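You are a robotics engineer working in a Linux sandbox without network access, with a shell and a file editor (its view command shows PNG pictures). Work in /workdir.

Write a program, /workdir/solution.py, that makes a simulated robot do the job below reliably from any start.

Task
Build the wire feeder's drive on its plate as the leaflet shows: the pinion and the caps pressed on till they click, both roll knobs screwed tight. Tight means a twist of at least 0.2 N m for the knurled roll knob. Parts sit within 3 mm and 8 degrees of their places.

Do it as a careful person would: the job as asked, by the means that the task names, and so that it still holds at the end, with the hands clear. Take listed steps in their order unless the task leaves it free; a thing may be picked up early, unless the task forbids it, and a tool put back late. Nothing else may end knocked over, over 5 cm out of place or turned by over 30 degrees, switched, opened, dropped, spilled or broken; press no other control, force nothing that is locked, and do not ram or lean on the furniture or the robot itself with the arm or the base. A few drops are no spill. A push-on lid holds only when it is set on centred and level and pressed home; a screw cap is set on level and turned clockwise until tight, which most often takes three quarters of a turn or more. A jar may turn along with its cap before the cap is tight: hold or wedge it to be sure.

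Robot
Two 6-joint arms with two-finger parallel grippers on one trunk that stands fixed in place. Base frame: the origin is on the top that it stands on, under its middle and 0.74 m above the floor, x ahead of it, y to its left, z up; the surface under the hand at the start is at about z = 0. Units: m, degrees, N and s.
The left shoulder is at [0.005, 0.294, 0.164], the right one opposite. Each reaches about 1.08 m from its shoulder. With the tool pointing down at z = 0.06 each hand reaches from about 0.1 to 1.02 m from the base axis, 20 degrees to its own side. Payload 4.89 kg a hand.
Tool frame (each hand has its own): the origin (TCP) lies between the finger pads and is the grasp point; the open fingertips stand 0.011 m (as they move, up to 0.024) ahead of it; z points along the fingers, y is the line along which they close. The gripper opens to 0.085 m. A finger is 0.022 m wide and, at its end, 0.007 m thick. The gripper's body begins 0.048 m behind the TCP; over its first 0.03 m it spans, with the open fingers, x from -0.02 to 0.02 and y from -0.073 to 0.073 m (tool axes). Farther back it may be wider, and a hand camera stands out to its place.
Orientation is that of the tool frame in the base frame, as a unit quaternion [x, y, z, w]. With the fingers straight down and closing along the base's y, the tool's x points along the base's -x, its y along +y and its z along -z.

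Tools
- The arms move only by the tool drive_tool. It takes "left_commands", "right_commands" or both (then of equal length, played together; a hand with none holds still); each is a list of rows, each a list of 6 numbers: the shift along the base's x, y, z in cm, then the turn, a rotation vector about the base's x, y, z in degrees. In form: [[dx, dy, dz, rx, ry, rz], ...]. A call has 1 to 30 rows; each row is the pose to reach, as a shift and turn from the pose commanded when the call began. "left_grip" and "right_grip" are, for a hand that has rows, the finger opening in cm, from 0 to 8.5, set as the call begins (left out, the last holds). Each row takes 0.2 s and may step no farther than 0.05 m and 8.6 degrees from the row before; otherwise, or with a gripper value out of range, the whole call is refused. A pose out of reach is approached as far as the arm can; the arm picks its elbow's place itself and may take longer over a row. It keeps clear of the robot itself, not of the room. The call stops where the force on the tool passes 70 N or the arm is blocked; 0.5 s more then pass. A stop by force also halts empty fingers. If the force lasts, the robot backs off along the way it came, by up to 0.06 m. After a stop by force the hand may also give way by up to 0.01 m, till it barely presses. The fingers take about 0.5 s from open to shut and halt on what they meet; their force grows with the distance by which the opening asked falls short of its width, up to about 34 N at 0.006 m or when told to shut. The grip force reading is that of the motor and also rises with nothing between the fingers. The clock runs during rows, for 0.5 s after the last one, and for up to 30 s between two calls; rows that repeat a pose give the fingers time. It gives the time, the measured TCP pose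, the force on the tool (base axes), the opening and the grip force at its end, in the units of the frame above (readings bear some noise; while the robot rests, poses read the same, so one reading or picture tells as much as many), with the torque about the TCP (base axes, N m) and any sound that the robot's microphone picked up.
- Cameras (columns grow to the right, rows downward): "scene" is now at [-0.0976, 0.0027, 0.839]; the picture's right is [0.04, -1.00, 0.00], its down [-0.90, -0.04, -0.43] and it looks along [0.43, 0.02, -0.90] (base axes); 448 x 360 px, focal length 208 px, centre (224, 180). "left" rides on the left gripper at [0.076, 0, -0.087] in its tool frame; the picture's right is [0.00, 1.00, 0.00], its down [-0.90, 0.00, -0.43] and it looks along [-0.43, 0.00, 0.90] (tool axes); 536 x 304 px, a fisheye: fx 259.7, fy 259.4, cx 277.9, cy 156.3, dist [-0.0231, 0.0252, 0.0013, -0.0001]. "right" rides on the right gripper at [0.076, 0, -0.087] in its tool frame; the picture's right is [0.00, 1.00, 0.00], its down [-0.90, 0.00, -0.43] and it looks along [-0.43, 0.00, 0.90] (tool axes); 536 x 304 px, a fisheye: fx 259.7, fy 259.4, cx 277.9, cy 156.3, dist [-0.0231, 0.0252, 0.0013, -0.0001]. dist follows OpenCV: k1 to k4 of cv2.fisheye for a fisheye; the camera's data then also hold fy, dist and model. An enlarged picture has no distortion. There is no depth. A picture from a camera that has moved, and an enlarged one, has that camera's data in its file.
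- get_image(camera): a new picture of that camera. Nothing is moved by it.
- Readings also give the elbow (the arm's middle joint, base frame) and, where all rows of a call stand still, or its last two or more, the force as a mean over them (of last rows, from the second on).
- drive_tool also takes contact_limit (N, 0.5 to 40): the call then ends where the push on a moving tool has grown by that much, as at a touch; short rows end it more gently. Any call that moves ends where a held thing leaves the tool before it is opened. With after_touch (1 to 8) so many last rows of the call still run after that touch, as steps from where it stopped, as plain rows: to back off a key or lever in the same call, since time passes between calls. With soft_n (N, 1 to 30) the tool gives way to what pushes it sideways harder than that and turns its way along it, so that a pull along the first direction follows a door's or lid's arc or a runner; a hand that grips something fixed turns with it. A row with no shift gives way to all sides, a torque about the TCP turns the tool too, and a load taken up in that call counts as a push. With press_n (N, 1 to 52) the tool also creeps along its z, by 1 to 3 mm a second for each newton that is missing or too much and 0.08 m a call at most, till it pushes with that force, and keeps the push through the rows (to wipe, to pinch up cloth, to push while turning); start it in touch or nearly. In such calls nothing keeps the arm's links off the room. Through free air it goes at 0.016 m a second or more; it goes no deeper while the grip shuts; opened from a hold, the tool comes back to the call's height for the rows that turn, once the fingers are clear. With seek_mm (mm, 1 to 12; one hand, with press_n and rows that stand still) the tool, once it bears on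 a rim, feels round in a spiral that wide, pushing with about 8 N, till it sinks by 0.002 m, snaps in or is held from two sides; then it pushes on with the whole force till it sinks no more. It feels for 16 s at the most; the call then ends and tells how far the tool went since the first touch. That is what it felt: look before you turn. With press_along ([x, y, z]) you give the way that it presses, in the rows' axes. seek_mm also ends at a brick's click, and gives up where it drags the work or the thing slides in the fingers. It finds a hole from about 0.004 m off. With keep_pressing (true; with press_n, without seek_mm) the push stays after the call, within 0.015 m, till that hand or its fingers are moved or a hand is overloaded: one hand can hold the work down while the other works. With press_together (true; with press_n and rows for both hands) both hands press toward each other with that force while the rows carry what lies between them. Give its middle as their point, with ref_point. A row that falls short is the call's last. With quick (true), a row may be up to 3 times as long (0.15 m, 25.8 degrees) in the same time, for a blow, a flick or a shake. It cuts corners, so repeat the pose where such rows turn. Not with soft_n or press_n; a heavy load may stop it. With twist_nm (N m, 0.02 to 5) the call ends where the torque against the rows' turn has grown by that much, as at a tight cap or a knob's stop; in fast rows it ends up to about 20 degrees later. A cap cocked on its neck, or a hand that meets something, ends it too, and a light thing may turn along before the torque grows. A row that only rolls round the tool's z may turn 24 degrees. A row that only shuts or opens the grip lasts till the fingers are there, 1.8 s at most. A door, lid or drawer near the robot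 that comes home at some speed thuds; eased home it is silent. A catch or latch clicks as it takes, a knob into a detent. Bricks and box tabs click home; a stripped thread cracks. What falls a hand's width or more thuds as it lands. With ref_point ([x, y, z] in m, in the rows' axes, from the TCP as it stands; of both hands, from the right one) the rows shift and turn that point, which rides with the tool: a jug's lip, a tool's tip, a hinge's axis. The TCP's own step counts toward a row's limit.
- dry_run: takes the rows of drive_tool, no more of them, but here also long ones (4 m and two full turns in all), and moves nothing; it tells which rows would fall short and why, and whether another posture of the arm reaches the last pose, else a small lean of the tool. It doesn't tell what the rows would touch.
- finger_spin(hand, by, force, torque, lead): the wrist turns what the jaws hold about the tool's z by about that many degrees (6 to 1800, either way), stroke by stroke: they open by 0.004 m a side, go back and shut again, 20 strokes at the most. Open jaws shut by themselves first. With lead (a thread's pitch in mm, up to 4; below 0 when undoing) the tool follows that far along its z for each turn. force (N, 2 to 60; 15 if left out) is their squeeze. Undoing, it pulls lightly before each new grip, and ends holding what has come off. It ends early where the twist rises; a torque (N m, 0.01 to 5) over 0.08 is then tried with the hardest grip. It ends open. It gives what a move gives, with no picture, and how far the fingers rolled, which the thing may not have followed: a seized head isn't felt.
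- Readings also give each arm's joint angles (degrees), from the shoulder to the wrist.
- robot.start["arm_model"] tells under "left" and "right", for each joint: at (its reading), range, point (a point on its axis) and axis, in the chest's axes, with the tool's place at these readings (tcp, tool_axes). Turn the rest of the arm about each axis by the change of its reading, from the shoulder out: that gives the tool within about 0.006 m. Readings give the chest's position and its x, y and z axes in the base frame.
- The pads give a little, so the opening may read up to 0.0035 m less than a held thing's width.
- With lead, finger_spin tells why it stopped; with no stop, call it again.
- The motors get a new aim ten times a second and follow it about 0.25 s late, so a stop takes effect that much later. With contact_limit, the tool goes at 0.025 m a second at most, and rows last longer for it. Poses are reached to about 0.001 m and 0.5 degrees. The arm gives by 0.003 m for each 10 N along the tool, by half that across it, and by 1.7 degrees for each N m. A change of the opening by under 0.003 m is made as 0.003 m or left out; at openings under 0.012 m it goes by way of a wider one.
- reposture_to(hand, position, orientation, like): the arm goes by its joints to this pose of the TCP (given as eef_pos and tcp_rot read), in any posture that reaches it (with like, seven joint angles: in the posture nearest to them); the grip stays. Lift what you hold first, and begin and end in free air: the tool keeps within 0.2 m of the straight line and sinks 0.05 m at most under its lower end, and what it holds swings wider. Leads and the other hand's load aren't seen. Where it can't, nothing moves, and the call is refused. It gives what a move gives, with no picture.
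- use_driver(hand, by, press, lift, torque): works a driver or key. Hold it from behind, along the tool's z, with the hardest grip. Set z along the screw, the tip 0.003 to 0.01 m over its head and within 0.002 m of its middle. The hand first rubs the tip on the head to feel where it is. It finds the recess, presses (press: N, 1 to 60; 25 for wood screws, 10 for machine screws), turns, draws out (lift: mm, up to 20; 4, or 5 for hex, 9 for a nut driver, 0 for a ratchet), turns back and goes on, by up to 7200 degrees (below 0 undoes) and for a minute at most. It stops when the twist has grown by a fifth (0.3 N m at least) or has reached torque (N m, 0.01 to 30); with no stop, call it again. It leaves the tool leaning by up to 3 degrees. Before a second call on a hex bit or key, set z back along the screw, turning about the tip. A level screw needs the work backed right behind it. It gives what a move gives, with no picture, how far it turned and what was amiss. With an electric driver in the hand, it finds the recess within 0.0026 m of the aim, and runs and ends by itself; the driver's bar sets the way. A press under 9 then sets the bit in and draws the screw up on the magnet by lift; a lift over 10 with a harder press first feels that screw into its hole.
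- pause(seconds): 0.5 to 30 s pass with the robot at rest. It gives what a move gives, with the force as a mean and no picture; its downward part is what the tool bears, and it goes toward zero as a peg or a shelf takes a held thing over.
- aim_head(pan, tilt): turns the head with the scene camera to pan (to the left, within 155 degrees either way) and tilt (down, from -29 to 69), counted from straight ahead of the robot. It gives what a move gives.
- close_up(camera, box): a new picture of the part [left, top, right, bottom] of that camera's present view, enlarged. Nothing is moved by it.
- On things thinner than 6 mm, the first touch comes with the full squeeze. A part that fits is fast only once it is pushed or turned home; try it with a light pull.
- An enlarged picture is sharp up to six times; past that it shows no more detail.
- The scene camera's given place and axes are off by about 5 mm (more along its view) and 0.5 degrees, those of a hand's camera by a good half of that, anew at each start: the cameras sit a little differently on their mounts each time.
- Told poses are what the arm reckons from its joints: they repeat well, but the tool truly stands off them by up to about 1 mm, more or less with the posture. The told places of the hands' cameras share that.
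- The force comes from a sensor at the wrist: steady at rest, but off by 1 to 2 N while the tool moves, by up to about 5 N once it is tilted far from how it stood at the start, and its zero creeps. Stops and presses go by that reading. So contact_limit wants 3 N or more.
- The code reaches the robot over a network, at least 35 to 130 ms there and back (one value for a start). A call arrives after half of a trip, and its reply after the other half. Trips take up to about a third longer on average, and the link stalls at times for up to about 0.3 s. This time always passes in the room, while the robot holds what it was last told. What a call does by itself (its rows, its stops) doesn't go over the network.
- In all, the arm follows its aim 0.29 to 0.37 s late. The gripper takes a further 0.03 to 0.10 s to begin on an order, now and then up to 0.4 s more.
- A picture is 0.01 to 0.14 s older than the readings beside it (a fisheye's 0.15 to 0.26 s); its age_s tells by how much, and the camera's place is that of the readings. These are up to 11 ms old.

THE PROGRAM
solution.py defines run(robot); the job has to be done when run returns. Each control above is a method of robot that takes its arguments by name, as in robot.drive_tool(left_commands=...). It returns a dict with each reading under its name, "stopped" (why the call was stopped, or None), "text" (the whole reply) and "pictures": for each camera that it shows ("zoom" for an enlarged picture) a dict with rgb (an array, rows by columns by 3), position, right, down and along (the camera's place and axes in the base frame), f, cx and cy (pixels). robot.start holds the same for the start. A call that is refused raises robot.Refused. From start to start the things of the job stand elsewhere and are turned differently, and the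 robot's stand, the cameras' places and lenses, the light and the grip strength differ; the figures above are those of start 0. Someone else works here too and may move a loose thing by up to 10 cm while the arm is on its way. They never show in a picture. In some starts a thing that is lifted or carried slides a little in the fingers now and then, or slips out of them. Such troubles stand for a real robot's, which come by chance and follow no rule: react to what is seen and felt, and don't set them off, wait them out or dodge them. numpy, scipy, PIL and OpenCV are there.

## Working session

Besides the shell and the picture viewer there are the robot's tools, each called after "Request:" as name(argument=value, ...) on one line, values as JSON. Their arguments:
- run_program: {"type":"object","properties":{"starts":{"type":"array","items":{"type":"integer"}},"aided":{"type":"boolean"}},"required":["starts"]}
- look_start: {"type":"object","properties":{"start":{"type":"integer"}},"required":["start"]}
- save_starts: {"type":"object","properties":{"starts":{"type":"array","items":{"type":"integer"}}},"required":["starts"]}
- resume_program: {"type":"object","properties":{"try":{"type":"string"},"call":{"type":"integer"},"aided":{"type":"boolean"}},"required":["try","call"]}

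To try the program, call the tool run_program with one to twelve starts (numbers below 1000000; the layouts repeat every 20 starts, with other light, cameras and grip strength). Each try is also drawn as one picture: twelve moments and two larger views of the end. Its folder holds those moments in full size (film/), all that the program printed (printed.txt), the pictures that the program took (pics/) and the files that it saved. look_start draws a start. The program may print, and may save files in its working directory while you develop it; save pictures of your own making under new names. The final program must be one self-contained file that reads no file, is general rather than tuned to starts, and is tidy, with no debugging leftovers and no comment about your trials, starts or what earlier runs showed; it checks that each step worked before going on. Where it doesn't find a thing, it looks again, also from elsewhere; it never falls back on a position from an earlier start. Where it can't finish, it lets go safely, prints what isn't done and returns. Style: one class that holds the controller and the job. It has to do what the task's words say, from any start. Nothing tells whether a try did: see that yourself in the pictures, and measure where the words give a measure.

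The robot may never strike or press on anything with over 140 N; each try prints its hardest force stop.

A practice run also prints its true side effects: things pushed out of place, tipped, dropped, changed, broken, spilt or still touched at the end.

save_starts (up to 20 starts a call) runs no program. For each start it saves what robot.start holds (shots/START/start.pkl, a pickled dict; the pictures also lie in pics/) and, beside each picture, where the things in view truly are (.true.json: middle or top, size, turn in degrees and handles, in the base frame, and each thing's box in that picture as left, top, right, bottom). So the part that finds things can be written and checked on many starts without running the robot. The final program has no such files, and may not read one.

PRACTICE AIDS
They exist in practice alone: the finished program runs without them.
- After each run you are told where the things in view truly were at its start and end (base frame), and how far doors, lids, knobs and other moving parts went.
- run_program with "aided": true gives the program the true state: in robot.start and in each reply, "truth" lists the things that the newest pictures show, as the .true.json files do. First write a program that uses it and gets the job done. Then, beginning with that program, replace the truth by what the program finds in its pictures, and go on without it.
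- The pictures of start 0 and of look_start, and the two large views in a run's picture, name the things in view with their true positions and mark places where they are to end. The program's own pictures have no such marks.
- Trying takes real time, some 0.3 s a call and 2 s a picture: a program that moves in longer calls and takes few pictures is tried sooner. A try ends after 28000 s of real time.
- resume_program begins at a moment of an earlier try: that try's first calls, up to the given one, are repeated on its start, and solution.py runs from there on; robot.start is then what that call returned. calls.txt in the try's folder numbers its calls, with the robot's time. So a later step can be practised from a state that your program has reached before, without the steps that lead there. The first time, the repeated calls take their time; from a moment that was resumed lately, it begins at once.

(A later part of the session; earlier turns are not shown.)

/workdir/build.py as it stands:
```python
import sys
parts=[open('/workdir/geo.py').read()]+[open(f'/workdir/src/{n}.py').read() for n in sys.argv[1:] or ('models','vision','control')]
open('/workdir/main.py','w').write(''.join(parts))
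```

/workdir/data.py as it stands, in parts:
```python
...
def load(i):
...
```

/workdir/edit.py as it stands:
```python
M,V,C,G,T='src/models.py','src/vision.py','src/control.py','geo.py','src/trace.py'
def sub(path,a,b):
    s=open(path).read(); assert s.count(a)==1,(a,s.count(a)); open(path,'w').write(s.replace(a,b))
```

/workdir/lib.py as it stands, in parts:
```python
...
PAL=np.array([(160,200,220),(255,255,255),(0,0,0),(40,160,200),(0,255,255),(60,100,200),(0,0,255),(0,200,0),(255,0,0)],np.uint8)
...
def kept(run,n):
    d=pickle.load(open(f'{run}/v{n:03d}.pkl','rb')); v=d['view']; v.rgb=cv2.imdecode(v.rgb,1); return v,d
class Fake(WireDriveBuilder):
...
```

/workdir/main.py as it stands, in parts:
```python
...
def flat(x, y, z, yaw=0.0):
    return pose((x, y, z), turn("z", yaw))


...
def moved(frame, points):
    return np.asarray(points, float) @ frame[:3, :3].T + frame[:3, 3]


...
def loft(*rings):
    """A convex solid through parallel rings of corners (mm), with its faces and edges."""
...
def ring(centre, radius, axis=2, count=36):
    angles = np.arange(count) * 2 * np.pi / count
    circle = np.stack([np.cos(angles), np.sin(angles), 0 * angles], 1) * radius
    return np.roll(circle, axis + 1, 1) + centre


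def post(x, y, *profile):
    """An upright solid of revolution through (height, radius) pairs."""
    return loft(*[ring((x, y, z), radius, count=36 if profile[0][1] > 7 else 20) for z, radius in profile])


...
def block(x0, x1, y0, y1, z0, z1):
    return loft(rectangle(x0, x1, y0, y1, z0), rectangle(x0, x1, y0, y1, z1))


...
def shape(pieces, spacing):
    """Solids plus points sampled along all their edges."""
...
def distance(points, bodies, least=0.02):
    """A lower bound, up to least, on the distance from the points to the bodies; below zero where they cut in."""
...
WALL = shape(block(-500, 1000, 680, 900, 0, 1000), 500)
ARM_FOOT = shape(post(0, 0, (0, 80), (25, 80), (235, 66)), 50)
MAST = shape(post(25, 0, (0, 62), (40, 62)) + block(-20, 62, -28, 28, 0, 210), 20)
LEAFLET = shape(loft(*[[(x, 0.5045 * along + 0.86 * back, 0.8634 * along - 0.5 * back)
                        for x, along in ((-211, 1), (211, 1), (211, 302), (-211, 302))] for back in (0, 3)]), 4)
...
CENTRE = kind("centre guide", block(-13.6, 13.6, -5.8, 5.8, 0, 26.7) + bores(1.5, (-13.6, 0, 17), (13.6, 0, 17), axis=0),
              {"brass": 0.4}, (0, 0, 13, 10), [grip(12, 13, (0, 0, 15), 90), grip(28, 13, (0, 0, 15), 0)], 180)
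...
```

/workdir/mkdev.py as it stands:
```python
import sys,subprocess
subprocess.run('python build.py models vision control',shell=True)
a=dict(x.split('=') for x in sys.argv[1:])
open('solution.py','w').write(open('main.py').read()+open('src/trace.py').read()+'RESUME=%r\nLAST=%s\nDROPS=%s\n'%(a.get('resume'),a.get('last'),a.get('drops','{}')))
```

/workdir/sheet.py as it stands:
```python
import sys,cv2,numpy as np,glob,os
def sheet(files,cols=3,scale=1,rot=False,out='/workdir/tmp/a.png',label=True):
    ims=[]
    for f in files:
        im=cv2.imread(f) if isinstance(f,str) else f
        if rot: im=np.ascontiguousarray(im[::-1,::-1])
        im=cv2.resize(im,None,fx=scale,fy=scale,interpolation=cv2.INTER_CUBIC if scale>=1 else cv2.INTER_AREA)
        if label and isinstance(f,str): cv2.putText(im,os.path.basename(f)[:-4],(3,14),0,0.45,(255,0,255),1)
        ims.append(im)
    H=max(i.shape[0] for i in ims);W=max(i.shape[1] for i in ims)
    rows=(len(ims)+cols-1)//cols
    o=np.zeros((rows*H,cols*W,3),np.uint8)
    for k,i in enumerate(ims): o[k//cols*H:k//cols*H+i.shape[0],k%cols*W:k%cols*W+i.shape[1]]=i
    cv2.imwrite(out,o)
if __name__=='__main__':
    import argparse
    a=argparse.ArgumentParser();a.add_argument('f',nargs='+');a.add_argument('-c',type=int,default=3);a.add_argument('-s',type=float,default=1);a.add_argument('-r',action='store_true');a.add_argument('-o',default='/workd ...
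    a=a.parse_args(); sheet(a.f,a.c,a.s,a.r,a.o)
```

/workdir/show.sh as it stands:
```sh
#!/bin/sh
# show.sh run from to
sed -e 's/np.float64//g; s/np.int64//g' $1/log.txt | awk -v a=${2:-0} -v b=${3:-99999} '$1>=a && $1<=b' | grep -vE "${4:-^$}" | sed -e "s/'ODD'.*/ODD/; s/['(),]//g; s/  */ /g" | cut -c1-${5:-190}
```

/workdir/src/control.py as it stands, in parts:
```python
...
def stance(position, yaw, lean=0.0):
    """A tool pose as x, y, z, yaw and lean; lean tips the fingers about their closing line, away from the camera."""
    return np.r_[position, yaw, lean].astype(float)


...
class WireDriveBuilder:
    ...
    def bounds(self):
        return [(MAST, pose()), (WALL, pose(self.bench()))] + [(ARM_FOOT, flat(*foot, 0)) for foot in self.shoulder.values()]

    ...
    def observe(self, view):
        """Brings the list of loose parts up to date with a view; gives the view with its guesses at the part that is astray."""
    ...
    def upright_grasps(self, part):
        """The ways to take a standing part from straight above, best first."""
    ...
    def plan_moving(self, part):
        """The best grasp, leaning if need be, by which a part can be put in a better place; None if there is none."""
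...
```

View /workdir/tmp/a.png

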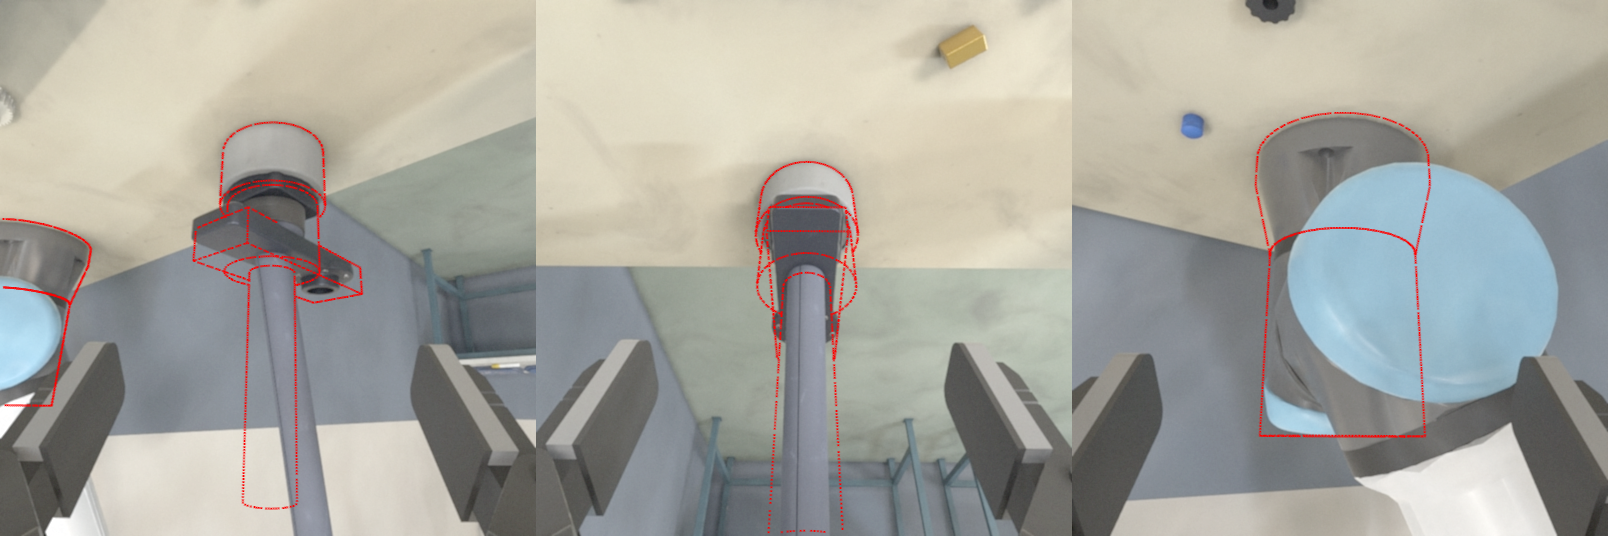

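View /workdir/start0/pics/000_scene.png

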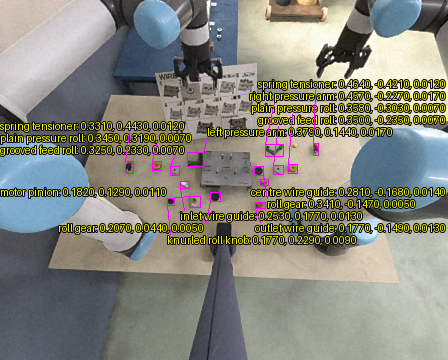

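```bash
cd /workdir && python - <<'E'
from edit import *
sub(M,'ARM_FOOT = shape(post(0, 0, (0, 80), (25, 80), (235, 66)), 50)\nMAST = shape(post(25, 0, (0, 62), (40, 62)) + block(-20, 62, -28, 28, 0, 210), 20)\n',
'ARM_FOOT = shape(post(0, 0, (0, 78), (25, 78), (90, 64)) + post(0, 0, (90, 64), (235, 64)), 50)\nMAST = shape(post(0, 0, (0, 49), (82, 49)) + block(-110, 64, -30, 30, 82, 122)\n             + loft(ring((0, 0, 122), 21), ring((-55, 0, 500), 21)), 20)\n')
E
python build.py && cat > tmp/near.py <<'E'
from lib import *
run=glob.glob('runs/025_start119')[0]
d=pickle.load(open(run+'/seat03.pkl','rb'))
f=Fake(dict(hand='left',plate=d['plate']['left'],leaflet=d['leaflet'],fitted=4)); f.shoulder=d['shoulder']; f.mount=d['mount']
f.reaches=lambda *a: True
f.state={'left_gripper_width':0.085,'right_gripper_width':0.085}
print(f.shoulder)
for hand in ('left',):
  f.hand=hand
  for y in (0,0.04,0.08,0.15,0.2,0.25,0.3):
    row=[]
    for x in (0.02,0.04,0.06,0.07,0.08,0.1,0.12,0.15):
        p=Record(kind=CENTRE,frame=flat(x,y,0,25),score=1)
        if distance(moved(p.frame,CENTRE.corners),f.bounds())<0: row.append('  # '); continue
        f.loose=[p]
        g=f.upright_grasps(p)
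        if g: row.append('  U ')
        else:
            g=f.plan_moving(p); row.append(' %3d'%g.stance[4] if g else '  - ')
    print(y,*row)
E
python tmp/near.py
```

```text
{'left': array([0.06, 0.42]), 'right': array([ 0.06, -0.42])}
0   #    #    #   -28  -28  -15  -15   U 
0.04   #    #   -28  -28  -28  -15  -15   U 
0.08  -49  -28  -15  -15  -15   U    U    U 
0.15  -28  -15  -15  -15  -15   U    U    U 
0.2  -49  -28  -28  -28  -15  -15  -15  -15
0.25  -49  -40  -40  -28  -28  -28  -28  -15
0.3  -59  -49   36   36   36  -40   27  -28
```

```bash
cd /workdir && python mkdev.py && python -c "import ast;ast.parse(open('solution.py').read())"
```

```text
(no output)
```

Request:
run_program(starts=[119,122,101,103,104,106,107,108], aided=true)

```text
start 119: the program ran to its end; ended at 1215 s after 612 calls; force stops 0; side effects: none; picture: runs/028_start119/film.png
truly, at the start (base frame, m): centre wire guide middle [0.156, -0.118, 0.014], turned -60.0 degrees; inlet wire guide middle [0.233, 0.204, 0.013], turned -72.0 degrees; outlet wire guide middle [0.207, -0.187, 0.013], turned -55.0 degrees; roll gear middle [0.354, 0.16, 0.005], turned -99.0 degrees; grooved feed roll middle [0.356, 0.243, 0.007], turned -105.0 degrees; plain pressure roll middle [0.317, 0.309, 0.007], turned -83.0 degrees; left pressure arm middle [0.435, 0.159, 0.017], turned -96.0 degrees; spring tensioner middle [0.441, 0.394, 0.012], turned -59.0 degrees; roll gear middle [0.32, -0.16, 0.005], turned -121.0 degrees; grooved feed roll middle [0.329, -0.257, 0.007], turned -108.0 degrees; plain pressure roll middle [0.368, -0.318, 0.007], turned -90.0 degrees; right pressure arm middle [0.43, -0.211, 0.017], turned -111.0 degrees; spring tensioner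 middle [0.404, -0.39, 0.012], turned -127.0 degrees; motor pinion middle [0.212, 0.128, 0.011], turned -120.0 degrees; knurled roll knob middle [0.203, 0.281, 0.009], turned -111.0 degrees; axle cap middle [0.434, 0.276, 0.007], turned -67.0 degrees
truly, at the end (base frame, m): centre wire guide middle [0.31, 0.0, 0.08], turned -90.0 degrees; inlet wire guide middle [0.31, 0.072, 0.079], turned -90.0 degrees; outlet wire guide middle [0.31, -0.072, 0.079], turned 90.0 degrees; roll gear middle [0.29, -0.038, 0.071], turned -126.0 degrees; grooved feed roll middle [0.321, 0.124, 0.019], turned -53.0 degrees; plain pressure roll middle [0.317, 0.309, 0.007], turned -83.0 degrees; left pressure arm middle [0.345, 0.05, 0.083], turned -90.0 degrees; spring tensioner middle [0.383, -0.082, 0.078], turned -90.0 degrees; roll gear middle [0.29, 0.038, 0.071], turned -92.0 degrees; grooved feed roll middle [0.29, 0.038, 0.083], turned -116.0 degrees; plain pressure roll middle [0.368, -0.318, 0.007], turned -90.0 degrees; right pressure arm middle [0.345, -0.05, 0.083], turned -90.0 degrees; spring tensioner middle [0.383, 0.082, 0.078], turned -90.0 degrees; motor pinion middle [0.268, 0.0, 0.077], turned -104.0 degrees; knurled roll knob middle [0.203, 0.281, 0.009], turned -111.0 degrees; axle cap middle [0.434, 0.276, 0.007], turned -67.0 degrees
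motor pinion: it is no longer where it was seen
centre guide: it slipped out of the fingers
centre guide: it does not go on to its place
right feed roll: it slipped out of the fingers
Stopped: no feed roll is to be seen
Not done: right feed roll, left pressure roll, right pressure roll, left roll knob, right roll knob, left axle cap, right axle cap, left pivot cap, right pivot cap

start 122: the program ran to its end; ended at 3186 s after 574 calls; force stops 0; side effects: none; picture: runs/028_start122/film.png
truly, at the start (base frame, m): centre wire guide middle [0.243, -0.256, 0.014], turned -71.0 degrees; inlet wire guide middle [0.342, 0.037, 0.013], turned -101.0 degrees; outlet wire guide middle [0.214, -0.39, 0.013], turned -80.0 degrees; roll gear middle [0.427, 0.021, 0.005], turned -106.0 degrees; grooved feed roll middle [0.353, 0.144, 0.007], turned -119.0 degrees; plain pressure roll middle [0.346, 0.216, 0.007], turned -104.0 degrees; left pressure arm middle [0.447, 0.128, 0.017], turned -102.0 degrees; spring tensioner middle [0.484, 0.268, 0.012], turned -59.0 degrees; roll gear middle [0.337, -0.263, 0.005], turned -99.0 degrees; grooved feed roll middle [0.349, -0.327, 0.007], turned -96.0 degrees; plain pressure roll middle [0.331, -0.407, 0.007], turned -56.0 degrees; right pressure arm middle [0.427, -0.315, 0.017], turned -112.0 degrees; spring tensioner middle [0.357, -0.507, 0.012], turned -124.0 degrees; motor pinion middle [0.186, 0.018, 0.011], turned -77.0 degrees; knurled roll knob middle [0.171, 0.117, 0.009], turned -53.0 degrees; axle cap middle [0.452, 0.215, 0.007], turned -106.0 degrees
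truly, at the end (base frame, m): centre wire guide middle [0.31, -0.1, 0.08], turned -90.0 degrees; inlet wire guide middle [0.342, 0.037, 0.013], turned -101.0 degrees; outlet wire guide middle [0.31, -0.172, 0.079], turned 90.0 degrees; roll gear middle [0.29, -0.138, 0.071], turned -58.0 degrees; grooved feed roll middle [0.353, 0.144, 0.007], turned -119.0 degrees; plain pressure roll middle [0.346, 0.216, 0.007], turned -104.0 degrees; left pressure arm middle [0.447, 0.128, 0.017], turned -102.0 degrees; spring tensioner middle [0.484, 0.268, 0.012], turned -59.0 degrees; roll gear middle [0.29, -0.062, 0.071], turned -70.0 degrees; grooved feed roll middle [0.349, -0.327, 0.007], turned -96.0 degrees; plain pressure roll middle [0.331, -0.407, 0.007], turned -56.0 degrees; right pressure arm middle [0.427, -0.315, 0.017], turned -112.0 degrees; spring tensioner middle [0.357, -0.507, 0.012], turned -124.0 degrees; motor pinion middle [0.268, -0.1, 0.077], turned -82.0 degrees; knurled roll knob middle [0.171, 0.117, 0.009], turned -53.0 degrees; axle cap middle [0.452, 0.215, 0.007], turned -106.0 degrees
Stopped: no inlet guide is to be seen
Not done: inlet guide, left pressure arm, right pressure arm, left spring tensioner, right spring tensioner, left feed roll, right feed roll, left pressure roll, right pressure roll, left roll knob, right roll knob, left axle cap, right axle cap, left pivot cap, right pivot cap

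start 101: the program ran to its end; ended at 1429 s after 629 calls; force stops 0; side effects: none; picture: runs/028_start101/film.png
truly, at the start (base frame, m): centre wire guide middle [0.273, -0.168, 0.014], turned -107.0 degrees; inlet wire guide middle [0.217, 0.223, 0.013], turned -60.0 degrees; outlet wire guide middle [0.142, -0.219, 0.013], turned -123.0 degrees; roll gear middle [0.42, 0.121, 0.005], turned -68.0 degrees; grooved feed roll middle [0.333, 0.238, 0.007], turned -88.0 degrees; plain pressure roll middle [0.315, 0.317, 0.007], turned -95.0 degrees; left pressure arm middle [0.425, 0.212, 0.017], turned -112.0 degrees; spring tensioner middle [0.363, 0.425, 0.012], turned -54.0 degrees; roll gear middle [0.345, -0.16, 0.005], turned -100.0 degrees; grooved feed roll middle [0.354, -0.257, 0.007], turned -89.0 degrees; plain pressure roll middle [0.359, -0.336, 0.007], turned -127.0 degrees; right pressure arm middle [0.435, -0.239, 0.017], turned -84.0 degrees; spring tensioner middle [0.466, -0.395, 0.012], turned -121.0 degrees; motor pinion middle [0.328, 0.145, 0.011], turned -59.0 degrees; knurled roll knob middle [0.256, 0.297, 0.009], turned -65.0 degrees; axle cap middle [0.419, 0.297, 0.007], turned -95.0 degrees
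truly, at the end (base frame, m): centre wire guide middle [0.31, 0.0, 0.08], turned -90.0 degrees; inlet wire guide middle [0.31, 0.072, 0.079], turned -90.0 degrees; outlet wire guide middle [0.31, -0.072, 0.079], turned 90.0 degrees; roll gear middle [0.29, -0.038, 0.071], turned -156.0 degrees; grooved feed roll middle [0.29, -0.038, 0.083], turned -168.0 degrees; plain pressure roll middle [0.33, -0.038, 0.083], turned -103.0 degrees; left pressure arm middle [0.346, 0.05, 0.083], turned -90.0 degrees; spring tensioner middle [0.383, -0.082, 0.078], turned -90.0 degrees; roll gear middle [0.29, 0.038, 0.071], turned -72.0 degrees; grooved feed roll middle [0.29, 0.038, 0.083], turned -98.0 degrees; plain pressure roll middle [0.331, 0.038, 0.083], turned -119.0 degrees; right pressure arm middle [0.345, -0.05, 0.083], turned -91.0 degrees; spring tensioner middle [0.383, 0.082, 0.078], turned -90.0 degrees; motor pinion middle [0.268, 0.0, 0.077], turned -46.0 degrees; knurled roll knob middle [0.29, -0.038, 0.099], turned -143.0 degrees; axle cap middle [0.33, -0.037, 0.098], turned -144.0 degrees
The wire drive is built.

start 103: the program ran to its end; ended at 1725 s after 768 calls; force stops 0; side effects: none; picture: runs/028_start103/film.png
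truly, at the start (base frame, m): centre wire guide middle [0.206, -0.108, 0.014], turned -86.0 degrees; inlet wire guide middle [0.144, 0.212, 0.013], turned -91.0 degrees; outlet wire guide middle [0.167, -0.187, 0.013], turned -74.0 degrees; roll gear middle [0.34, 0.122, 0.005], turned -109.0 degrees; grooved feed roll middle [0.338, 0.257, 0.007], turned -108.0 degrees; plain pressure roll middle [0.201, 0.308, 0.007], turned -68.0 degrees; left pressure arm middle [0.428, 0.209, 0.017], turned -89.0 degrees; spring tensioner middle [0.456, 0.404, 0.012], turned -89.0 degrees; roll gear middle [0.323, -0.207, 0.005], turned -66.0 degrees; grooved feed roll middle [0.422, -0.133, 0.007], turned -98.0 degrees; plain pressure roll middle [0.21, -0.349, 0.007], turned -104.0 degrees; right pressure arm middle [0.433, -0.235, 0.017], turned -86.0 degrees; spring tensioner middle [0.376, -0.374, 0.012], turned -114.0 degrees; motor pinion middle [0.199, 0.123, 0.011], turned -110.0 degrees; knurled roll knob middle [0.345, 0.314, 0.009], turned -82.0 degrees; axle cap middle [0.287, 0.351, 0.007], turned -112.0 degrees
truly, at the end (base frame, m): centre wire guide middle [0.31, 0.0, 0.08], turned -91.0 degrees; inlet wire guide middle [0.31, 0.072, 0.079], turned -90.0 degrees; outlet wire guide middle [0.31, -0.072, 0.079], turned 90.0 degrees; roll gear middle [0.29, 0.038, 0.071], turned 20.0 degrees; grooved feed roll middle [0.29, -0.038, 0.083], turned -62.0 degrees; plain pressure roll middle [0.33, -0.037, 0.083], turned 153.0 degrees; left pressure arm middle [0.345, 0.05, 0.083], turned -90.0 degrees; spring tensioner middle [0.383, -0.082, 0.078], turned -90.0 degrees; roll gear middle [0.29, -0.038, 0.071], turned 4.0 degrees; grooved feed roll middle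 [0.29, 0.038, 0.083], turned 9.0 degrees; plain pressure roll middle [0.33, 0.037, 0.083], turned -162.0 degrees; right pressure arm middle [0.345, -0.05, 0.083], turned -91.0 degrees; spring tensioner middle [0.383, 0.082, 0.078], turned -90.0 degrees; motor pinion middle [0.268, 0.0, 0.077], turned -118.0 degrees; knurled roll knob middle [0.29, -0.038, 0.099], turned -159.0 degrees; axle cap middle [0.33, -0.038, 0.098], turned -179.0 degrees
right feed roll: it slipped out of the fingers
left pressure roll: it slipped out of the fingers
The wire drive is built.

start 104: the program ran to its end; ended at 1363 s after 610 calls; force stops 0; side effects: none; picture: runs/028_start104/film.png
truly, at the start (base frame, m): centre wire guide middle [0.303, -0.209, 0.014], turned -100.0 degrees; inlet wire guide middle [0.224, 0.187, 0.013], turned -112.0 degrees; outlet wire guide middle [0.216, -0.182, 0.013], turned -103.0 degrees; roll gear middle [0.334, 0.176, 0.005], turned -93.0 degrees; grooved feed roll middle [0.353, 0.27, 0.007], turned -93.0 degrees; plain pressure roll middle [0.356, 0.337, 0.007], turned -96.0 degrees; left pressure arm middle [0.44, 0.246, 0.017], turned -89.0 degrees; spring tensioner middle [0.456, 0.397, 0.012], turned -62.0 degrees; roll gear middle [0.421, -0.053, 0.005], turned -116.0 degrees; grooved feed roll middle [0.349, -0.259, 0.007], turned -91.0 degrees; plain pressure roll middle [0.328, -0.323, 0.007], turned -84.0 degrees; right pressure arm middle [0.426, -0.242, 0.017], turned -82.0 degrees; spring tensioner middle [0.343, -0.4, 0.012], turned -71.0 degrees; motor pinion middle [0.175, 0.118, 0.011], turned -122.0 degrees; knurled roll knob middle [0.214, 0.242, 0.009], turned -60.0 degrees; axle cap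 middle [0.298, 0.311, 0.007], turned -56.0 degrees
truly, at the end (base frame, m): centre wire guide middle [0.31, 0.0, 0.08], turned -90.0 degrees; inlet wire guide middle [0.31, 0.072, 0.079], turned -90.0 degrees; outlet wire guide middle [0.31, -0.073, 0.079], turned 90.0 degrees; roll gear middle [0.29, -0.038, 0.071], turned -154.0 degrees; grooved feed roll middle [0.29, -0.038, 0.083], turned 177.0 degrees; plain pressure roll middle [0.331, -0.038, 0.083], turned -103.0 degrees; left pressure arm middle [0.345, 0.05, 0.083], turned -89.0 degrees; spring tensioner middle [0.383, -0.082, 0.078], turned -90.0 degrees; roll gear middle [0.29, 0.038, 0.071], turned 153.0 degrees; grooved feed roll middle [0.29, 0.038, 0.083], turned 21.0 degrees; plain pressure roll middle [0.33, 0.037, 0.083], turned -75.0 degrees; right pressure arm middle [0.346, -0.05, 0.083], turned -90.0 degrees; spring tensioner middle [0.383, 0.082, 0.078], turned -90.0 degrees; motor pinion middle [0.268, 0.0, 0.077], turned -129.0 degrees; knurled roll knob middle [0.29, -0.038, 0.099], turned -129.0 degrees; axle cap middle [0.33, -0.038, 0.098], turned -111.0 degrees
left feed roll: it slipped out of the fingers
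The wire drive is built.

start 106: the program ran to its end; ended at 1287 s after 581 calls; force stops 0; side effects: none; picture: runs/028_start106/film.png
truly, at the start (base frame, m): centre wire guide middle [0.166, -0.113, 0.014], turned -69.0 degrees; inlet wire guide middle [0.238, 0.224, 0.013], turned -77.0 degrees; outlet wire guide middle [0.22, -0.287, 0.013], turned -76.0 degrees; roll gear middle [0.362, 0.18, 0.005], turned -94.0 degrees; grooved feed roll middle [0.318, 0.26, 0.007], turned -72.0 degrees; plain pressure roll middle [0.324, 0.34, 0.007], turned -61.0 degrees; left pressure arm middle [0.458, 0.159, 0.017], turned -97.0 degrees; spring tensioner middle [0.389, 0.419, 0.012], turned -109.0 degrees; roll gear middle [0.332, -0.187, 0.005], turned -67.0 degrees; grooved feed roll middle [0.321, -0.253, 0.007], turned -99.0 degrees; plain pressure roll middle [0.323, -0.322, 0.007], turned -99.0 degrees; right pressure arm middle [0.411, -0.204, 0.017], turned -107.0 degrees; spring tensioner middle [0.335, -0.389, 0.012], turned -96.0 degrees; motor pinion middle [0.185, 0.156, 0.011], turned -69.0 degrees; knurled roll knob middle [0.19, 0.34, 0.009], turned -86.0 degrees; axle cap middle [0.548, 0.208, 0.007], turned -81.0 degrees
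truly, at the end (base frame, m): centre wire guide middle [0.31, 0.0, 0.08], turned -90.0 degrees; inlet wire guide middle [0.31, 0.072, 0.079], turned -90.0 degrees; outlet wire guide middle [0.31, -0.073, 0.079], turned 90.0 degrees; roll gear middle [0.29, -0.038, 0.071], turned -153.0 degrees; grooved feed roll middle [0.29, -0.038, 0.083], turned 26.0 degrees; plain pressure roll middle [0.331, -0.038, 0.083], turned -70.0 degrees; left pressure arm middle [0.346, 0.05, 0.083], turned -90.0 degrees; spring tensioner middle [0.383, -0.082, 0.078], turned -90.0 degrees; roll gear middle [0.29, 0.038, 0.071], turned -9.0 degrees; grooved feed roll middle [0.29, 0.038, 0.083], turned -20.0 degrees; plain pressure roll middle [0.331, 0.038, 0.083], turned -91.0 degrees; right pressure arm middle [0.346, -0.05, 0.083], turned -90.0 degrees; spring tensioner middle [0.383, 0.082, 0.078], turned -90.0 degrees; motor pinion middle [0.268, 0.0, 0.077], turned -76.0 degrees; knurled roll knob middle [0.29, -0.038, 0.099], turned -124.0 degrees; axle cap middle [0.33, -0.038, 0.098], turned -45.0 degrees
outlet guide: it slipped out of the fingers
The wire drive is built.

start 107: the program ran to its end; ended at 1355 s after 613 calls; force stops 0; side effects: none; picture: runs/028_start107/film.png
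truly, at the start (base frame, m): centre wire guide middle [0.237, -0.164, 0.014], turned -61.0 degrees; inlet wire guide middle [0.18, 0.159, 0.013], turned -83.0 degrees; outlet wire guide middle [0.177, -0.263, 0.013], turned -52.0 degrees; roll gear middle [0.329, 0.138, 0.005], turned -93.0 degrees; grooved feed roll middle [0.345, 0.228, 0.007], turned -91.0 degrees; plain pressure roll middle [0.35, 0.335, 0.007], turned -82.0 degrees; left pressure arm middle [0.411, 0.224, 0.017], turned -88.0 degrees; spring tensioner middle [0.432, 0.377, 0.012], turned -71.0 degrees; roll gear middle [0.309, -0.164, 0.005], turned -82.0 degrees; grooved feed roll middle [0.446, -0.123, 0.007], turned -122.0 degrees; plain pressure roll middle [0.355, -0.315, 0.007], turned -97.0 degrees; right pressure arm middle [0.423, -0.221, 0.017], turned -96.0 degrees; spring tensioner middle [0.431, -0.407, 0.012], turned -89.0 degrees; motor pinion middle [0.203, 0.066, 0.011], turned -118.0 degrees; knurled roll knob middle [0.156, 0.325, 0.009], turned -79.0 degrees; axle cap middle [0.293, 0.197, 0.007], turned -67.0 degrees
truly, at the end (base frame, m): centre wire guide middle [0.31, 0.0, 0.08], turned 90.0 degrees; inlet wire guide middle [0.31, 0.072, 0.079], turned -90.0 degrees; outlet wire guide middle [0.31, -0.072, 0.079], turned 90.0 degrees; roll gear middle [0.29, 0.038, 0.071], turned -102.0 degrees; grooved feed roll middle [0.29, -0.038, 0.083], turned 11.0 degrees; plain pressure roll middle [0.331, -0.038, 0.083], turned -90.0 degrees; left pressure arm middle [0.345, 0.05, 0.083], turned -90.0 degrees; spring tensioner middle [0.383, -0.082, 0.078], turned -90.0 degrees; roll gear middle [0.29, -0.038, 0.071], turned -31.0 degrees; grooved feed roll middle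 [0.29, 0.038, 0.083], turned -40.0 degrees; plain pressure roll middle [0.33, 0.037, 0.083], turned -88.0 degrees; right pressure arm middle [0.346, -0.05, 0.083], turned -89.0 degrees; spring tensioner middle [0.383, 0.082, 0.078], turned -90.0 degrees; motor pinion middle [0.268, 0.0, 0.077], turned -150.0 degrees; knurled roll knob middle [0.29, -0.038, 0.099], turned -149.0 degrees; axle cap middle [0.33, 0.038, 0.098], turned -85.0 degrees
The wire drive is built.

start 108: the program ran to its end; ended at 1588 s after 722 calls; force stops 0; side effects: none; picture: runs/028_start108/film.png
truly, at the start (base frame, m): centre wire guide middle [0.139, -0.07, 0.014], turned -127.0 degrees; inlet wire guide middle [0.172, 0.165, 0.013], turned -54.0 degrees; outlet wire guide middle [0.142, -0.125, 0.013], turned -80.0 degrees; roll gear middle [0.438, 0.045, 0.005], turned -101.0 degrees; grooved feed roll middle [0.332, 0.24, 0.007], turned -89.0 degrees; plain pressure roll middle [0.339, 0.312, 0.007], turned -66.0 degrees; left pressure arm middle [0.44, 0.22, 0.017], turned -110.0 degrees; spring tensioner middle [0.401, 0.408, 0.012], turned -116.0 degrees; roll gear middle [0.211, -0.141, 0.005], turned -124.0 degrees; grooved feed roll middle [0.319, -0.247, 0.007], turned -119.0 degrees; plain pressure roll middle [0.333, -0.338, 0.007], turned -109.0 degrees; right pressure arm middle [0.436, -0.111, 0.017], turned -127.0 degrees; spring tensioner middle [0.379, -0.419, 0.012], turned -59.0 degrees; motor pinion middle [0.325, 0.143, 0.011], turned -63.0 degrees; knurled roll knob middle [0.252, 0.304, 0.009], turned -117.0 degrees; axle cap middle [0.408, 0.302, 0.007], turned -105.0 degrees
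truly, at the end (base frame, m): centre wire guide middle [0.31, 0.0, 0.08], turned -90.0 degrees; inlet wire guide middle [0.31, 0.072, 0.079], turned -90.0 degrees; outlet wire guide middle [0.31, -0.073, 0.079], turned 90.0 degrees; roll gear middle [0.29, -0.038, 0.071], turned -22.0 degrees; grooved feed roll middle [0.29, -0.038, 0.083], turned 9.0 degrees; plain pressure roll middle [0.331, -0.037, 0.083], turned -74.0 degrees; left pressure arm middle [0.345, 0.05, 0.083], turned -90.0 degrees; spring tensioner middle [0.383, -0.082, 0.078], turned -90.0 degrees; roll gear middle [0.29, 0.038, 0.071], turned -89.0 degrees; grooved feed roll middle [0.29, 0.038, 0.083], turned -36.0 degrees; plain pressure roll middle [0.33, 0.038, 0.083], turned -80.0 degrees; right pressure arm middle [0.345, -0.05, 0.083], turned -90.0 degrees; spring tensioner middle [0.383, 0.082, 0.078], turned -90.0 degrees; motor pinion middle [0.268, 0.0, 0.077], turned -122.0 degrees; knurled roll knob middle [0.29, -0.038, 0.099], turned 156.0 degrees; axle cap middle [0.33, 0.038, 0.098], turned -143.0 degrees
motor pinion: it slipped out of the fingers
motor pinion: something is in the fingers' way
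motor pinion: something is in the fingers' way
motor pinion: something is in the fingers' way
left pressure roll: it slipped out of the fingers
The wire drive is built.
```

```bash
cd /workdir && ./show.sh runs/028_start122 0 80 "reaches|feel_down" 200 | head -40; ./show.sh runs/028_start122 0 9999 | grep -n "SEAT 5" ; ./show.sh runs/028_start122 300 520 "reaches" 220 | head -70
```

```text
 25.5 48 calibrate left [317.7 -100.6 65.5] -89.91 [0.4 -0.8 2.1] cpu 2.4
 49.0 76 calibrate right [318.1 -99.5 66.5] -89.96 [0.0 -0.5 0.9] cpu 2.3
 54.5 86 find_fixtures leaflet [511.0 -45.5 0.1] -89.5 cpu 7.5
 54.5 93 observe o1 5 guesses [] cpu 1.8
 54.5 97 observe o2 9 guesses []
 54.5 100 observe o3 12 guesses []
 54.5 104 observe o4 12 guesses []
 54.5 107 observe o5 14 guesses [] ODD
 54.5 111 observe o6 15 guesses []
 54.5 115 observe o7 16 guesses [] ODD
 54.5 117 observe o8 16 guesses [] ODD
 69.5 126 observe o9 19 guesses [] ODD
 69.5 126 look_at right [180.0 -279.5 0.0] [205.3 -250.3 176.7 49.4 -28.0] True
 77.7 138 observe o10 20 guesses []
 77.7 138 look_at left [200.0 320.5 0.0] [233.4 297.8 176.6 -35.5 -28.1] True
 77.7 138 survey 20 [] cpu 10.2
 79.1 139 SEAT 0 motor pinion
107: 315.6 470 SEAT 5 inlet guide
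 304.7 454 locate aim o33 q 0.96 shift [0.4 0.0 0.2] yaw -0.0 tilt 0.1 truth [-0.2 0.2 0.2] 0 179.8
 304.7 454 aim [309.7 -99.0 103.7 90.0 0.1] 2.9
 309.9 462 feel_down -0.3 0.0118
 314.4 469 locate seated o34 q 0.98 shift [0.1 -0.1 -0.7] yaw 0.3 tilt 0.4 truth [0.3 -0.3 0.9] 0 179.6
 314.4 469 seated True
 315.6 470 SEAT 5 inlet guide
 320.6 501 observe o35 15 guesses [0.81 0.76 0.7 0.6] cpu 24.4
 320.6 501 survey 15 [] cpu 25.1
 350.4 556 observe o36 14 guesses [0.22 0.2 0.19 0.18] cpu 21.9
 350.4 556 look_at right [345.3 38.6 11.6] [365.7 71.1 176.8 57.5 -27.8] True cpu 22.0
 376.8 594 observe o37 14 guesses [0.3 0.28 0.28 0.27] cpu 14.1
 376.8 594 look_at right [345.3 38.6 11.6] [268.0 69.6 160.1 -21.9 11.8] True cpu 14.2
 376.8 594 examine none cpu 36.1
 396.9 639 observe o38 15 guesses [0.57 0.55 0.42 0.38] cpu 26.8
 396.9 639 survey 15 [] cpu 27.6
 430.1 688 observe o39 14 guesses [0.32 0.26 0.21 0.28] cpu 23.2
 430.1 688 look_at right [342.7 37.4 12.9] [359.0 119.4 160.2 -101.8 11.9] True cpu 23.4
 464.9 749 observe o40 14 guesses [0.28 0.24 0.24 0.24] cpu 23.4
 464.9 749 look_at right [342.7 37.4 12.9] [426.7 35.7 160.8 178.4 12.2] True cpu 23.5
 464.9 749 examine none cpu 46.9
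 496.8 812 observe o41 14 guesses [0.41 0.4 0.43 0.42] cpu 31.8
 496.8 870 observe o42 14 guesses [0.23 0.17 0.15 0.13] ODD
 496.8 915 observe o43 15 guesses [0.62 0.5 0.54 0.43] cpu 26.0
 496.8 915 survey 15 [] cpu 85.7
```

```bash
cd /workdir && rm -f tmp/a.png && python - <<'E'
import cv2,numpy as np,glob
r='runs/028_start122/'
ims=[cv2.resize(cv2.imread(glob.glob(r+'o%03d_*.jpg'%n)[0]),(500,450)) for n in (1,35,36,37,39,40)]
cv2.imwrite('tmp/a.png',np.vstack([np.hstack(ims[:3]),np.hstack(ims[3:])]))
E
grep -h "ODD" runs/028_start122/log.txt | head -4 | cut -c1-400
```

```text
  54.5   107   observe ('o5', 14, 'guesses', [], 'ODD', [('axle cap', [397.0, -414.3, 7.0], 'tilt', 0.0, 'score', 0.77, 'truth', ([55.0, 629.3, -0.0], 0, None))])
  54.5   115   observe ('o7', 16, 'guesses', [], 'ODD', [('axle cap', [396.8, -414.6, 7.0], 'tilt', 0.0, 'score', 0.76, 'truth', ([55.2, 629.6, -0.0], 0, None))])
  54.5   117   observe ('o8', 16, 'guesses', [], 'ODD', [('axle cap', [397.1, -414.3, 7.0], 'tilt', 0.0, 'score', 0.77, 'truth', ([54.9, 629.3, 0.0], 0, None))])
  69.5   126   observe ('o9', 19, 'guesses', [], 'ODD', [('roll knob', [220.7, -303.7, 8.9], 'tilt', 0.0, 'score', 0.75, 'truth', ([-49.7, 420.7, 0.1], 0, None)), ('roll gear', [331.5, -251.0, 5.0], 'tilt', 0.0, 'score', 0.54, 'truth', ([5.5, -12.0, -0.0], 0, None))])
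```

View /workdir/tmp/a.png

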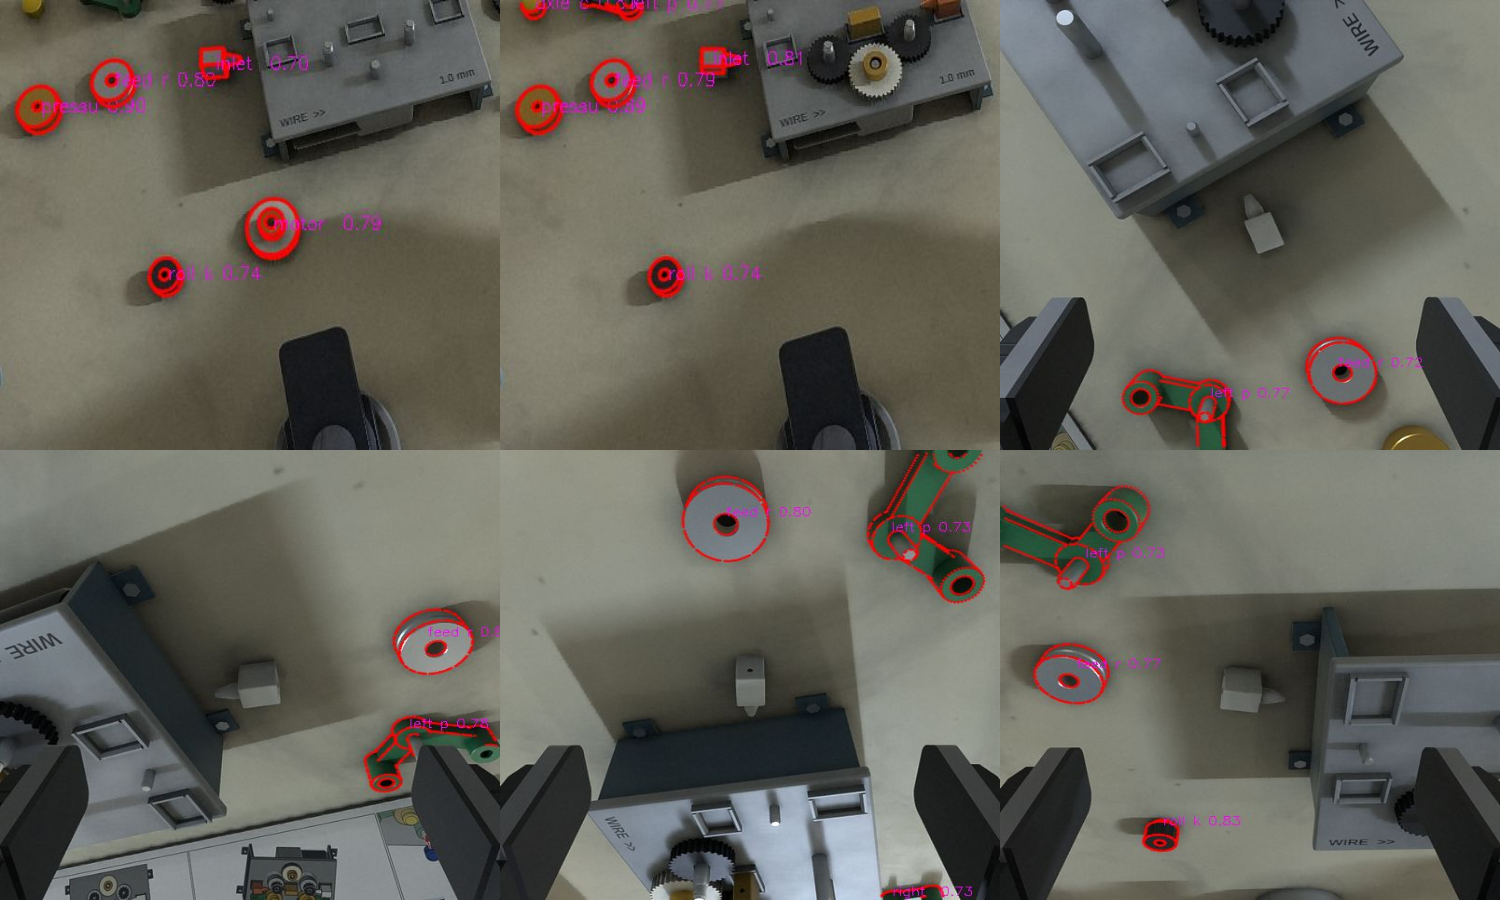

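```bash
cd /workdir && rm -f tmp/a.png && cat > tmp/lab.py <<'E'
from lib import *
def prep(run,n):
    v,d=kept(run,n); f=Fake(d); astray=f.astray; f.astray=None
    c=f.observe(v); f.astray=astray
    return f,c,d
if __name__=='__main__':
    run=sys.argv[1]; ims=[]; labs=[]
    for n in map(int,sys.argv[2:]):
        f,c,d=prep(run,n)
        im=cv2.resize(np.ascontiguousarray(c.rgb[...,::-1]),(380,380)); L=cv2.resize(PAL[c.labels]*np.where(c.in_sight,1,0.4)[...,None],(380,380),interpolation=0).astype(np.uint8)
        ims.append(np.vstack([im,L]))
    cv2.imwrite('tmp/a.png',np.hstack(ims))
E
python tmp/lab.py runs/028_start122 36 37 39 40; ./show.sh runs/028_start119 0 9999 | grep -n "SEAT 11"; ./show.sh runs/028_start119 600 1300 "reaches" 200 | grep -A60 "slipped" | head -70
```

```text
275: 886.5 1256 SEAT 11 right feed roll
 913.3 1287 !! call RuntimeError it slipped out of the fingers
 913.3 1287 !! travel RuntimeError it slipped out of the fingers
 913.3 1287 !! insert RuntimeError it slipped out of the fingers
 916.5 1290 let_go 
 918.9 1297 observe o88 9 guesses [0.25 0.1 0.09 0.09] ODD
 918.9 1297 look_at left [330.1 132.4 121.7] [322.7 140.4 181.1 -46.9 -12.0] True cpu 2.6
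 918.9 1297 recover cpu 2.6
 926.6 1306 observe o89 9 guesses [0.25 0.22 0.2 0.17] ODD
 926.6 1310 observe o90 9 guesses [0.21 0.11 0.07 0.06] ODD
 926.6 1314 observe o91 9 guesses [0.16 0.1 0.04 0.03] ODD
 926.6 1316 observe o92 9 guesses [-0.01 -0.01 -0.03 -0.03]
 926.6 1317 observe o93 9 guesses []
 926.6 1319 observe o94 9 guesses []
 926.6 1320 observe o95 9 guesses [] ODD
 926.6 1322 observe o96 9 guesses [] ODD
 939.6 1328 observe o97 9 guesses [0.15 0.09 0.08 0.07] ODD
 939.6 1328 look_at left [317.5 49.9 66.5] [340.2 17.4 262.3 -54.9 -27.8] True cpu 2.3
 947.3 1338 observe o98 9 guesses [0.12 0.09 0.08 0.06] ODD
 947.3 1338 look_at left [317.7 -50.1 66.5] [312.8 -59.1 266.9 58.6 -11.9] True cpu 2.4
 953.1 1346 observe o99 9 guesses [0.11 0.08 0.05 0.04] ODD
 953.1 1346 look_at left [291.6 38.4 85.6] [214.1 9.0 247.4 21.2 11.9] True cpu 2.9
 960.4 1358 observe o100 8 guesses [0.35 0.32 0.2 0.14] ODD
 960.4 1358 look_at left [291.6 38.4 85.6] [248.0 109.8 246.8 -58.6 12.2] True cpu 4.1
 960.4 1358 examine none cpu 7.4
 968.1 1367 observe o101 9 guesses [0.3 0.14 0.07 0.06] ODD
 968.1 1367 look_at left [324.5 127.1 11.0] [351.1 97.3 176.9 -47.8 -28.1] True cpu 1.9
 973.8 1374 observe o102 9 guesses [0.13 0.1 0.09 0.09] ODD
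 973.8 1374 look_at left [324.5 127.1 11.0] [321.7 210.4 161.2 -88.1 11.7] True cpu 2.3
 973.8 1375 examine none cpu 4.7
 980.5 1382 observe o103 9 guesses []
 980.5 1382 look_at left [200.0 319.9 0.0] [233.3 296.9 176.5 -35.5 -27.8] True
 988.1 1390 observe o104 9 guesses [] ODD
 988.1 1390 look_at right [220.0 -340.1 0.0] [254.8 -324.0 177.4 26.7 -28.0] True
 994.0 1398 observe o105 9 guesses [0.06 0.05 0.03 0.02] ODD
 994.0 1398 look_at right [420.0 39.9 0.0] [443.9 70.3 176.7 51.9 -28.1] True cpu 1.6
1004.7 1408 observe o106 9 guesses []
1004.7 1408 look_at left [200.0 519.9 0.0] [231.8 543.2 176.9 35.6 -27.9] True
1012.8 1417 observe o107 9 guesses []
1012.8 1417 look_at left [80.0 -20.1 0.0] [109.5 18.1 174.4 -127.5 -0.1] True
1018.2 1423 observe o108 9 guesses [-0.02 -0.03 -0.03 -0.03] ODD
1018.2 1423 look_at left [420.0 -40.1 0.0] [475.2 -110.1 157.7 -52.0 -44.9] True
1024.8 1430 observe o109 9 guesses []
1024.8 1430 look_at left [40.0 239.9 0.0] [62.6 206.8 177.0 -56.3 -28.1] True
1030.2 1435 observe o110 9 guesses []
1030.2 1435 look_at left [580.0 199.9 0.0] [536.7 218.7 173.8 -22.8 0.0] True
1033.9 1441 observe o111 9 guesses [0.22 0.01 0.0 -0.01] ODD
1033.9 1441 look_at left [420.0 99.9 0.0] [486.4 40.3 157.6 -41.7 -44.9] True cpu 1.8
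1044.3 1450 observe o112 9 guesses []
1044.3 1450 look_at right [220.0 -520.1 0.0] [251.7 -540.9 177.6 -32.1 -28.0] True
1051.2 1457 observe o113 9 guesses [0.07 -0.01 -0.02 -0.09]
1051.2 1457 look_at right [480.0 39.9 0.0] [423.3 -22.9 161.1 47.7 12.3] True
1054.9 1461 observe o114 9 guesses []
1054.9 1461 look_at right [500.0 -80.1 0.0] [490.3 -128.7 174.3 77.7 -0.1] True
1058.7 1465 observe o115 9 guesses []
1058.7 1465 look_at right [580.0 -280.1 0.0] [552.6 -320.4 174.4 55.4 -0.1] True
1063.3 1470 observe o116 9 guesses [-0.04 -0.06] ODD
1063.3 1470 look_at right [340.0 -120.1 0.0] [283.0 -182.1 159.5 46.7 11.9] True
1071.8 1478 observe o117 9 guesses []
1071.8 1478 look_at left [120.0 499.9 0.0] [207.9 520.4 157.5 13.2 -44.9] True
1080.4 1485 observe o118 9 guesses []
1080.4 1485 look_at right [520.0 -140.1 0.0] [510.4 -146.7 180.4 31.4 -11.9] True
1085.0 1492 observe o119 9 guesses [0.14 0.07 0.05 0.05] ODD
1085.0 1492 look_at right [319.3 50.6 66.3] [314.5 39.4 268.2 60.9 -12.0] True cpu 2.5
```

View /workdir/tmp/a.png

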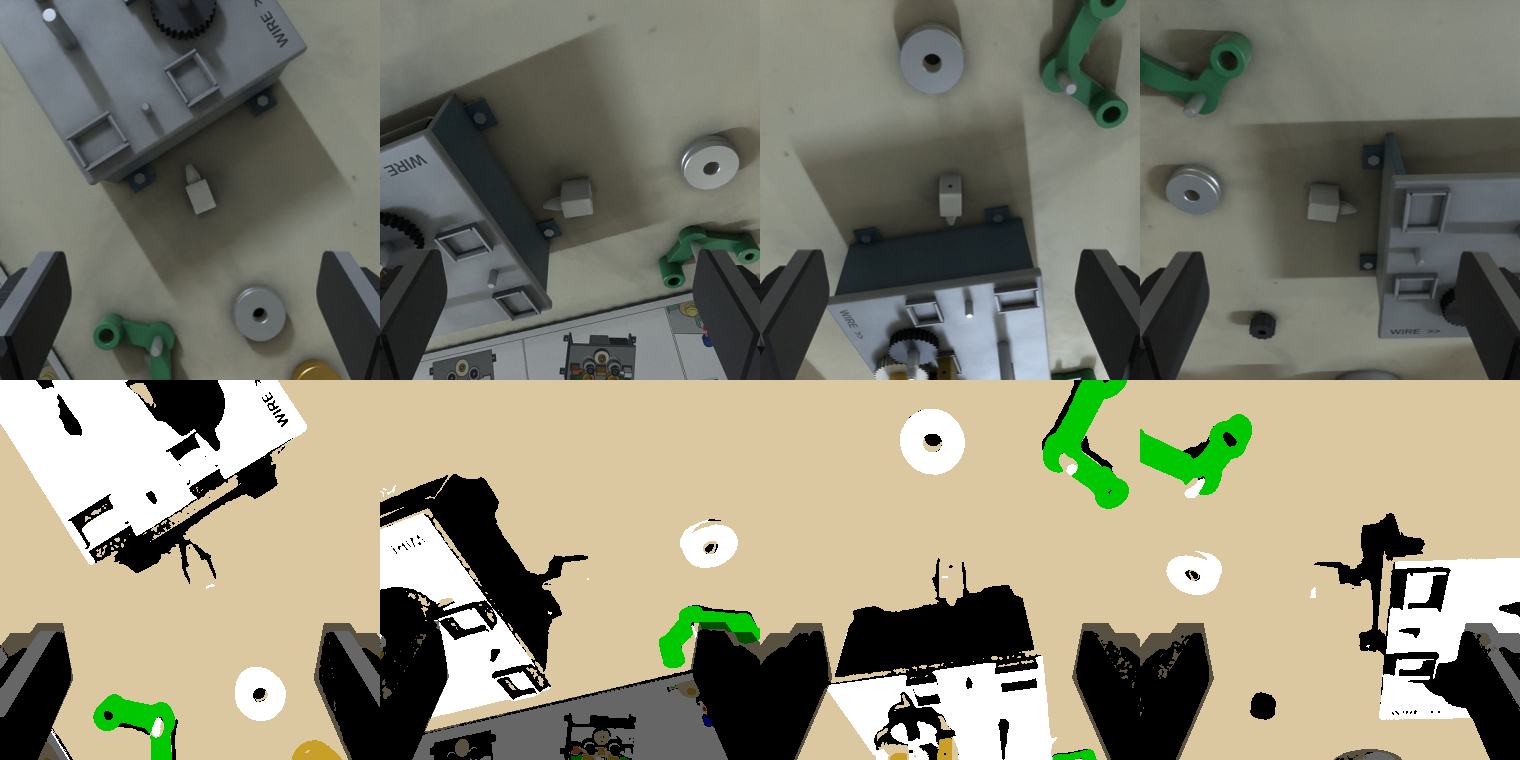

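```bash
cd /workdir && rm -f tmp/a.png && python tmp/lab.py runs/028_start119 88 89 101 102
```

```text
(no output)
```

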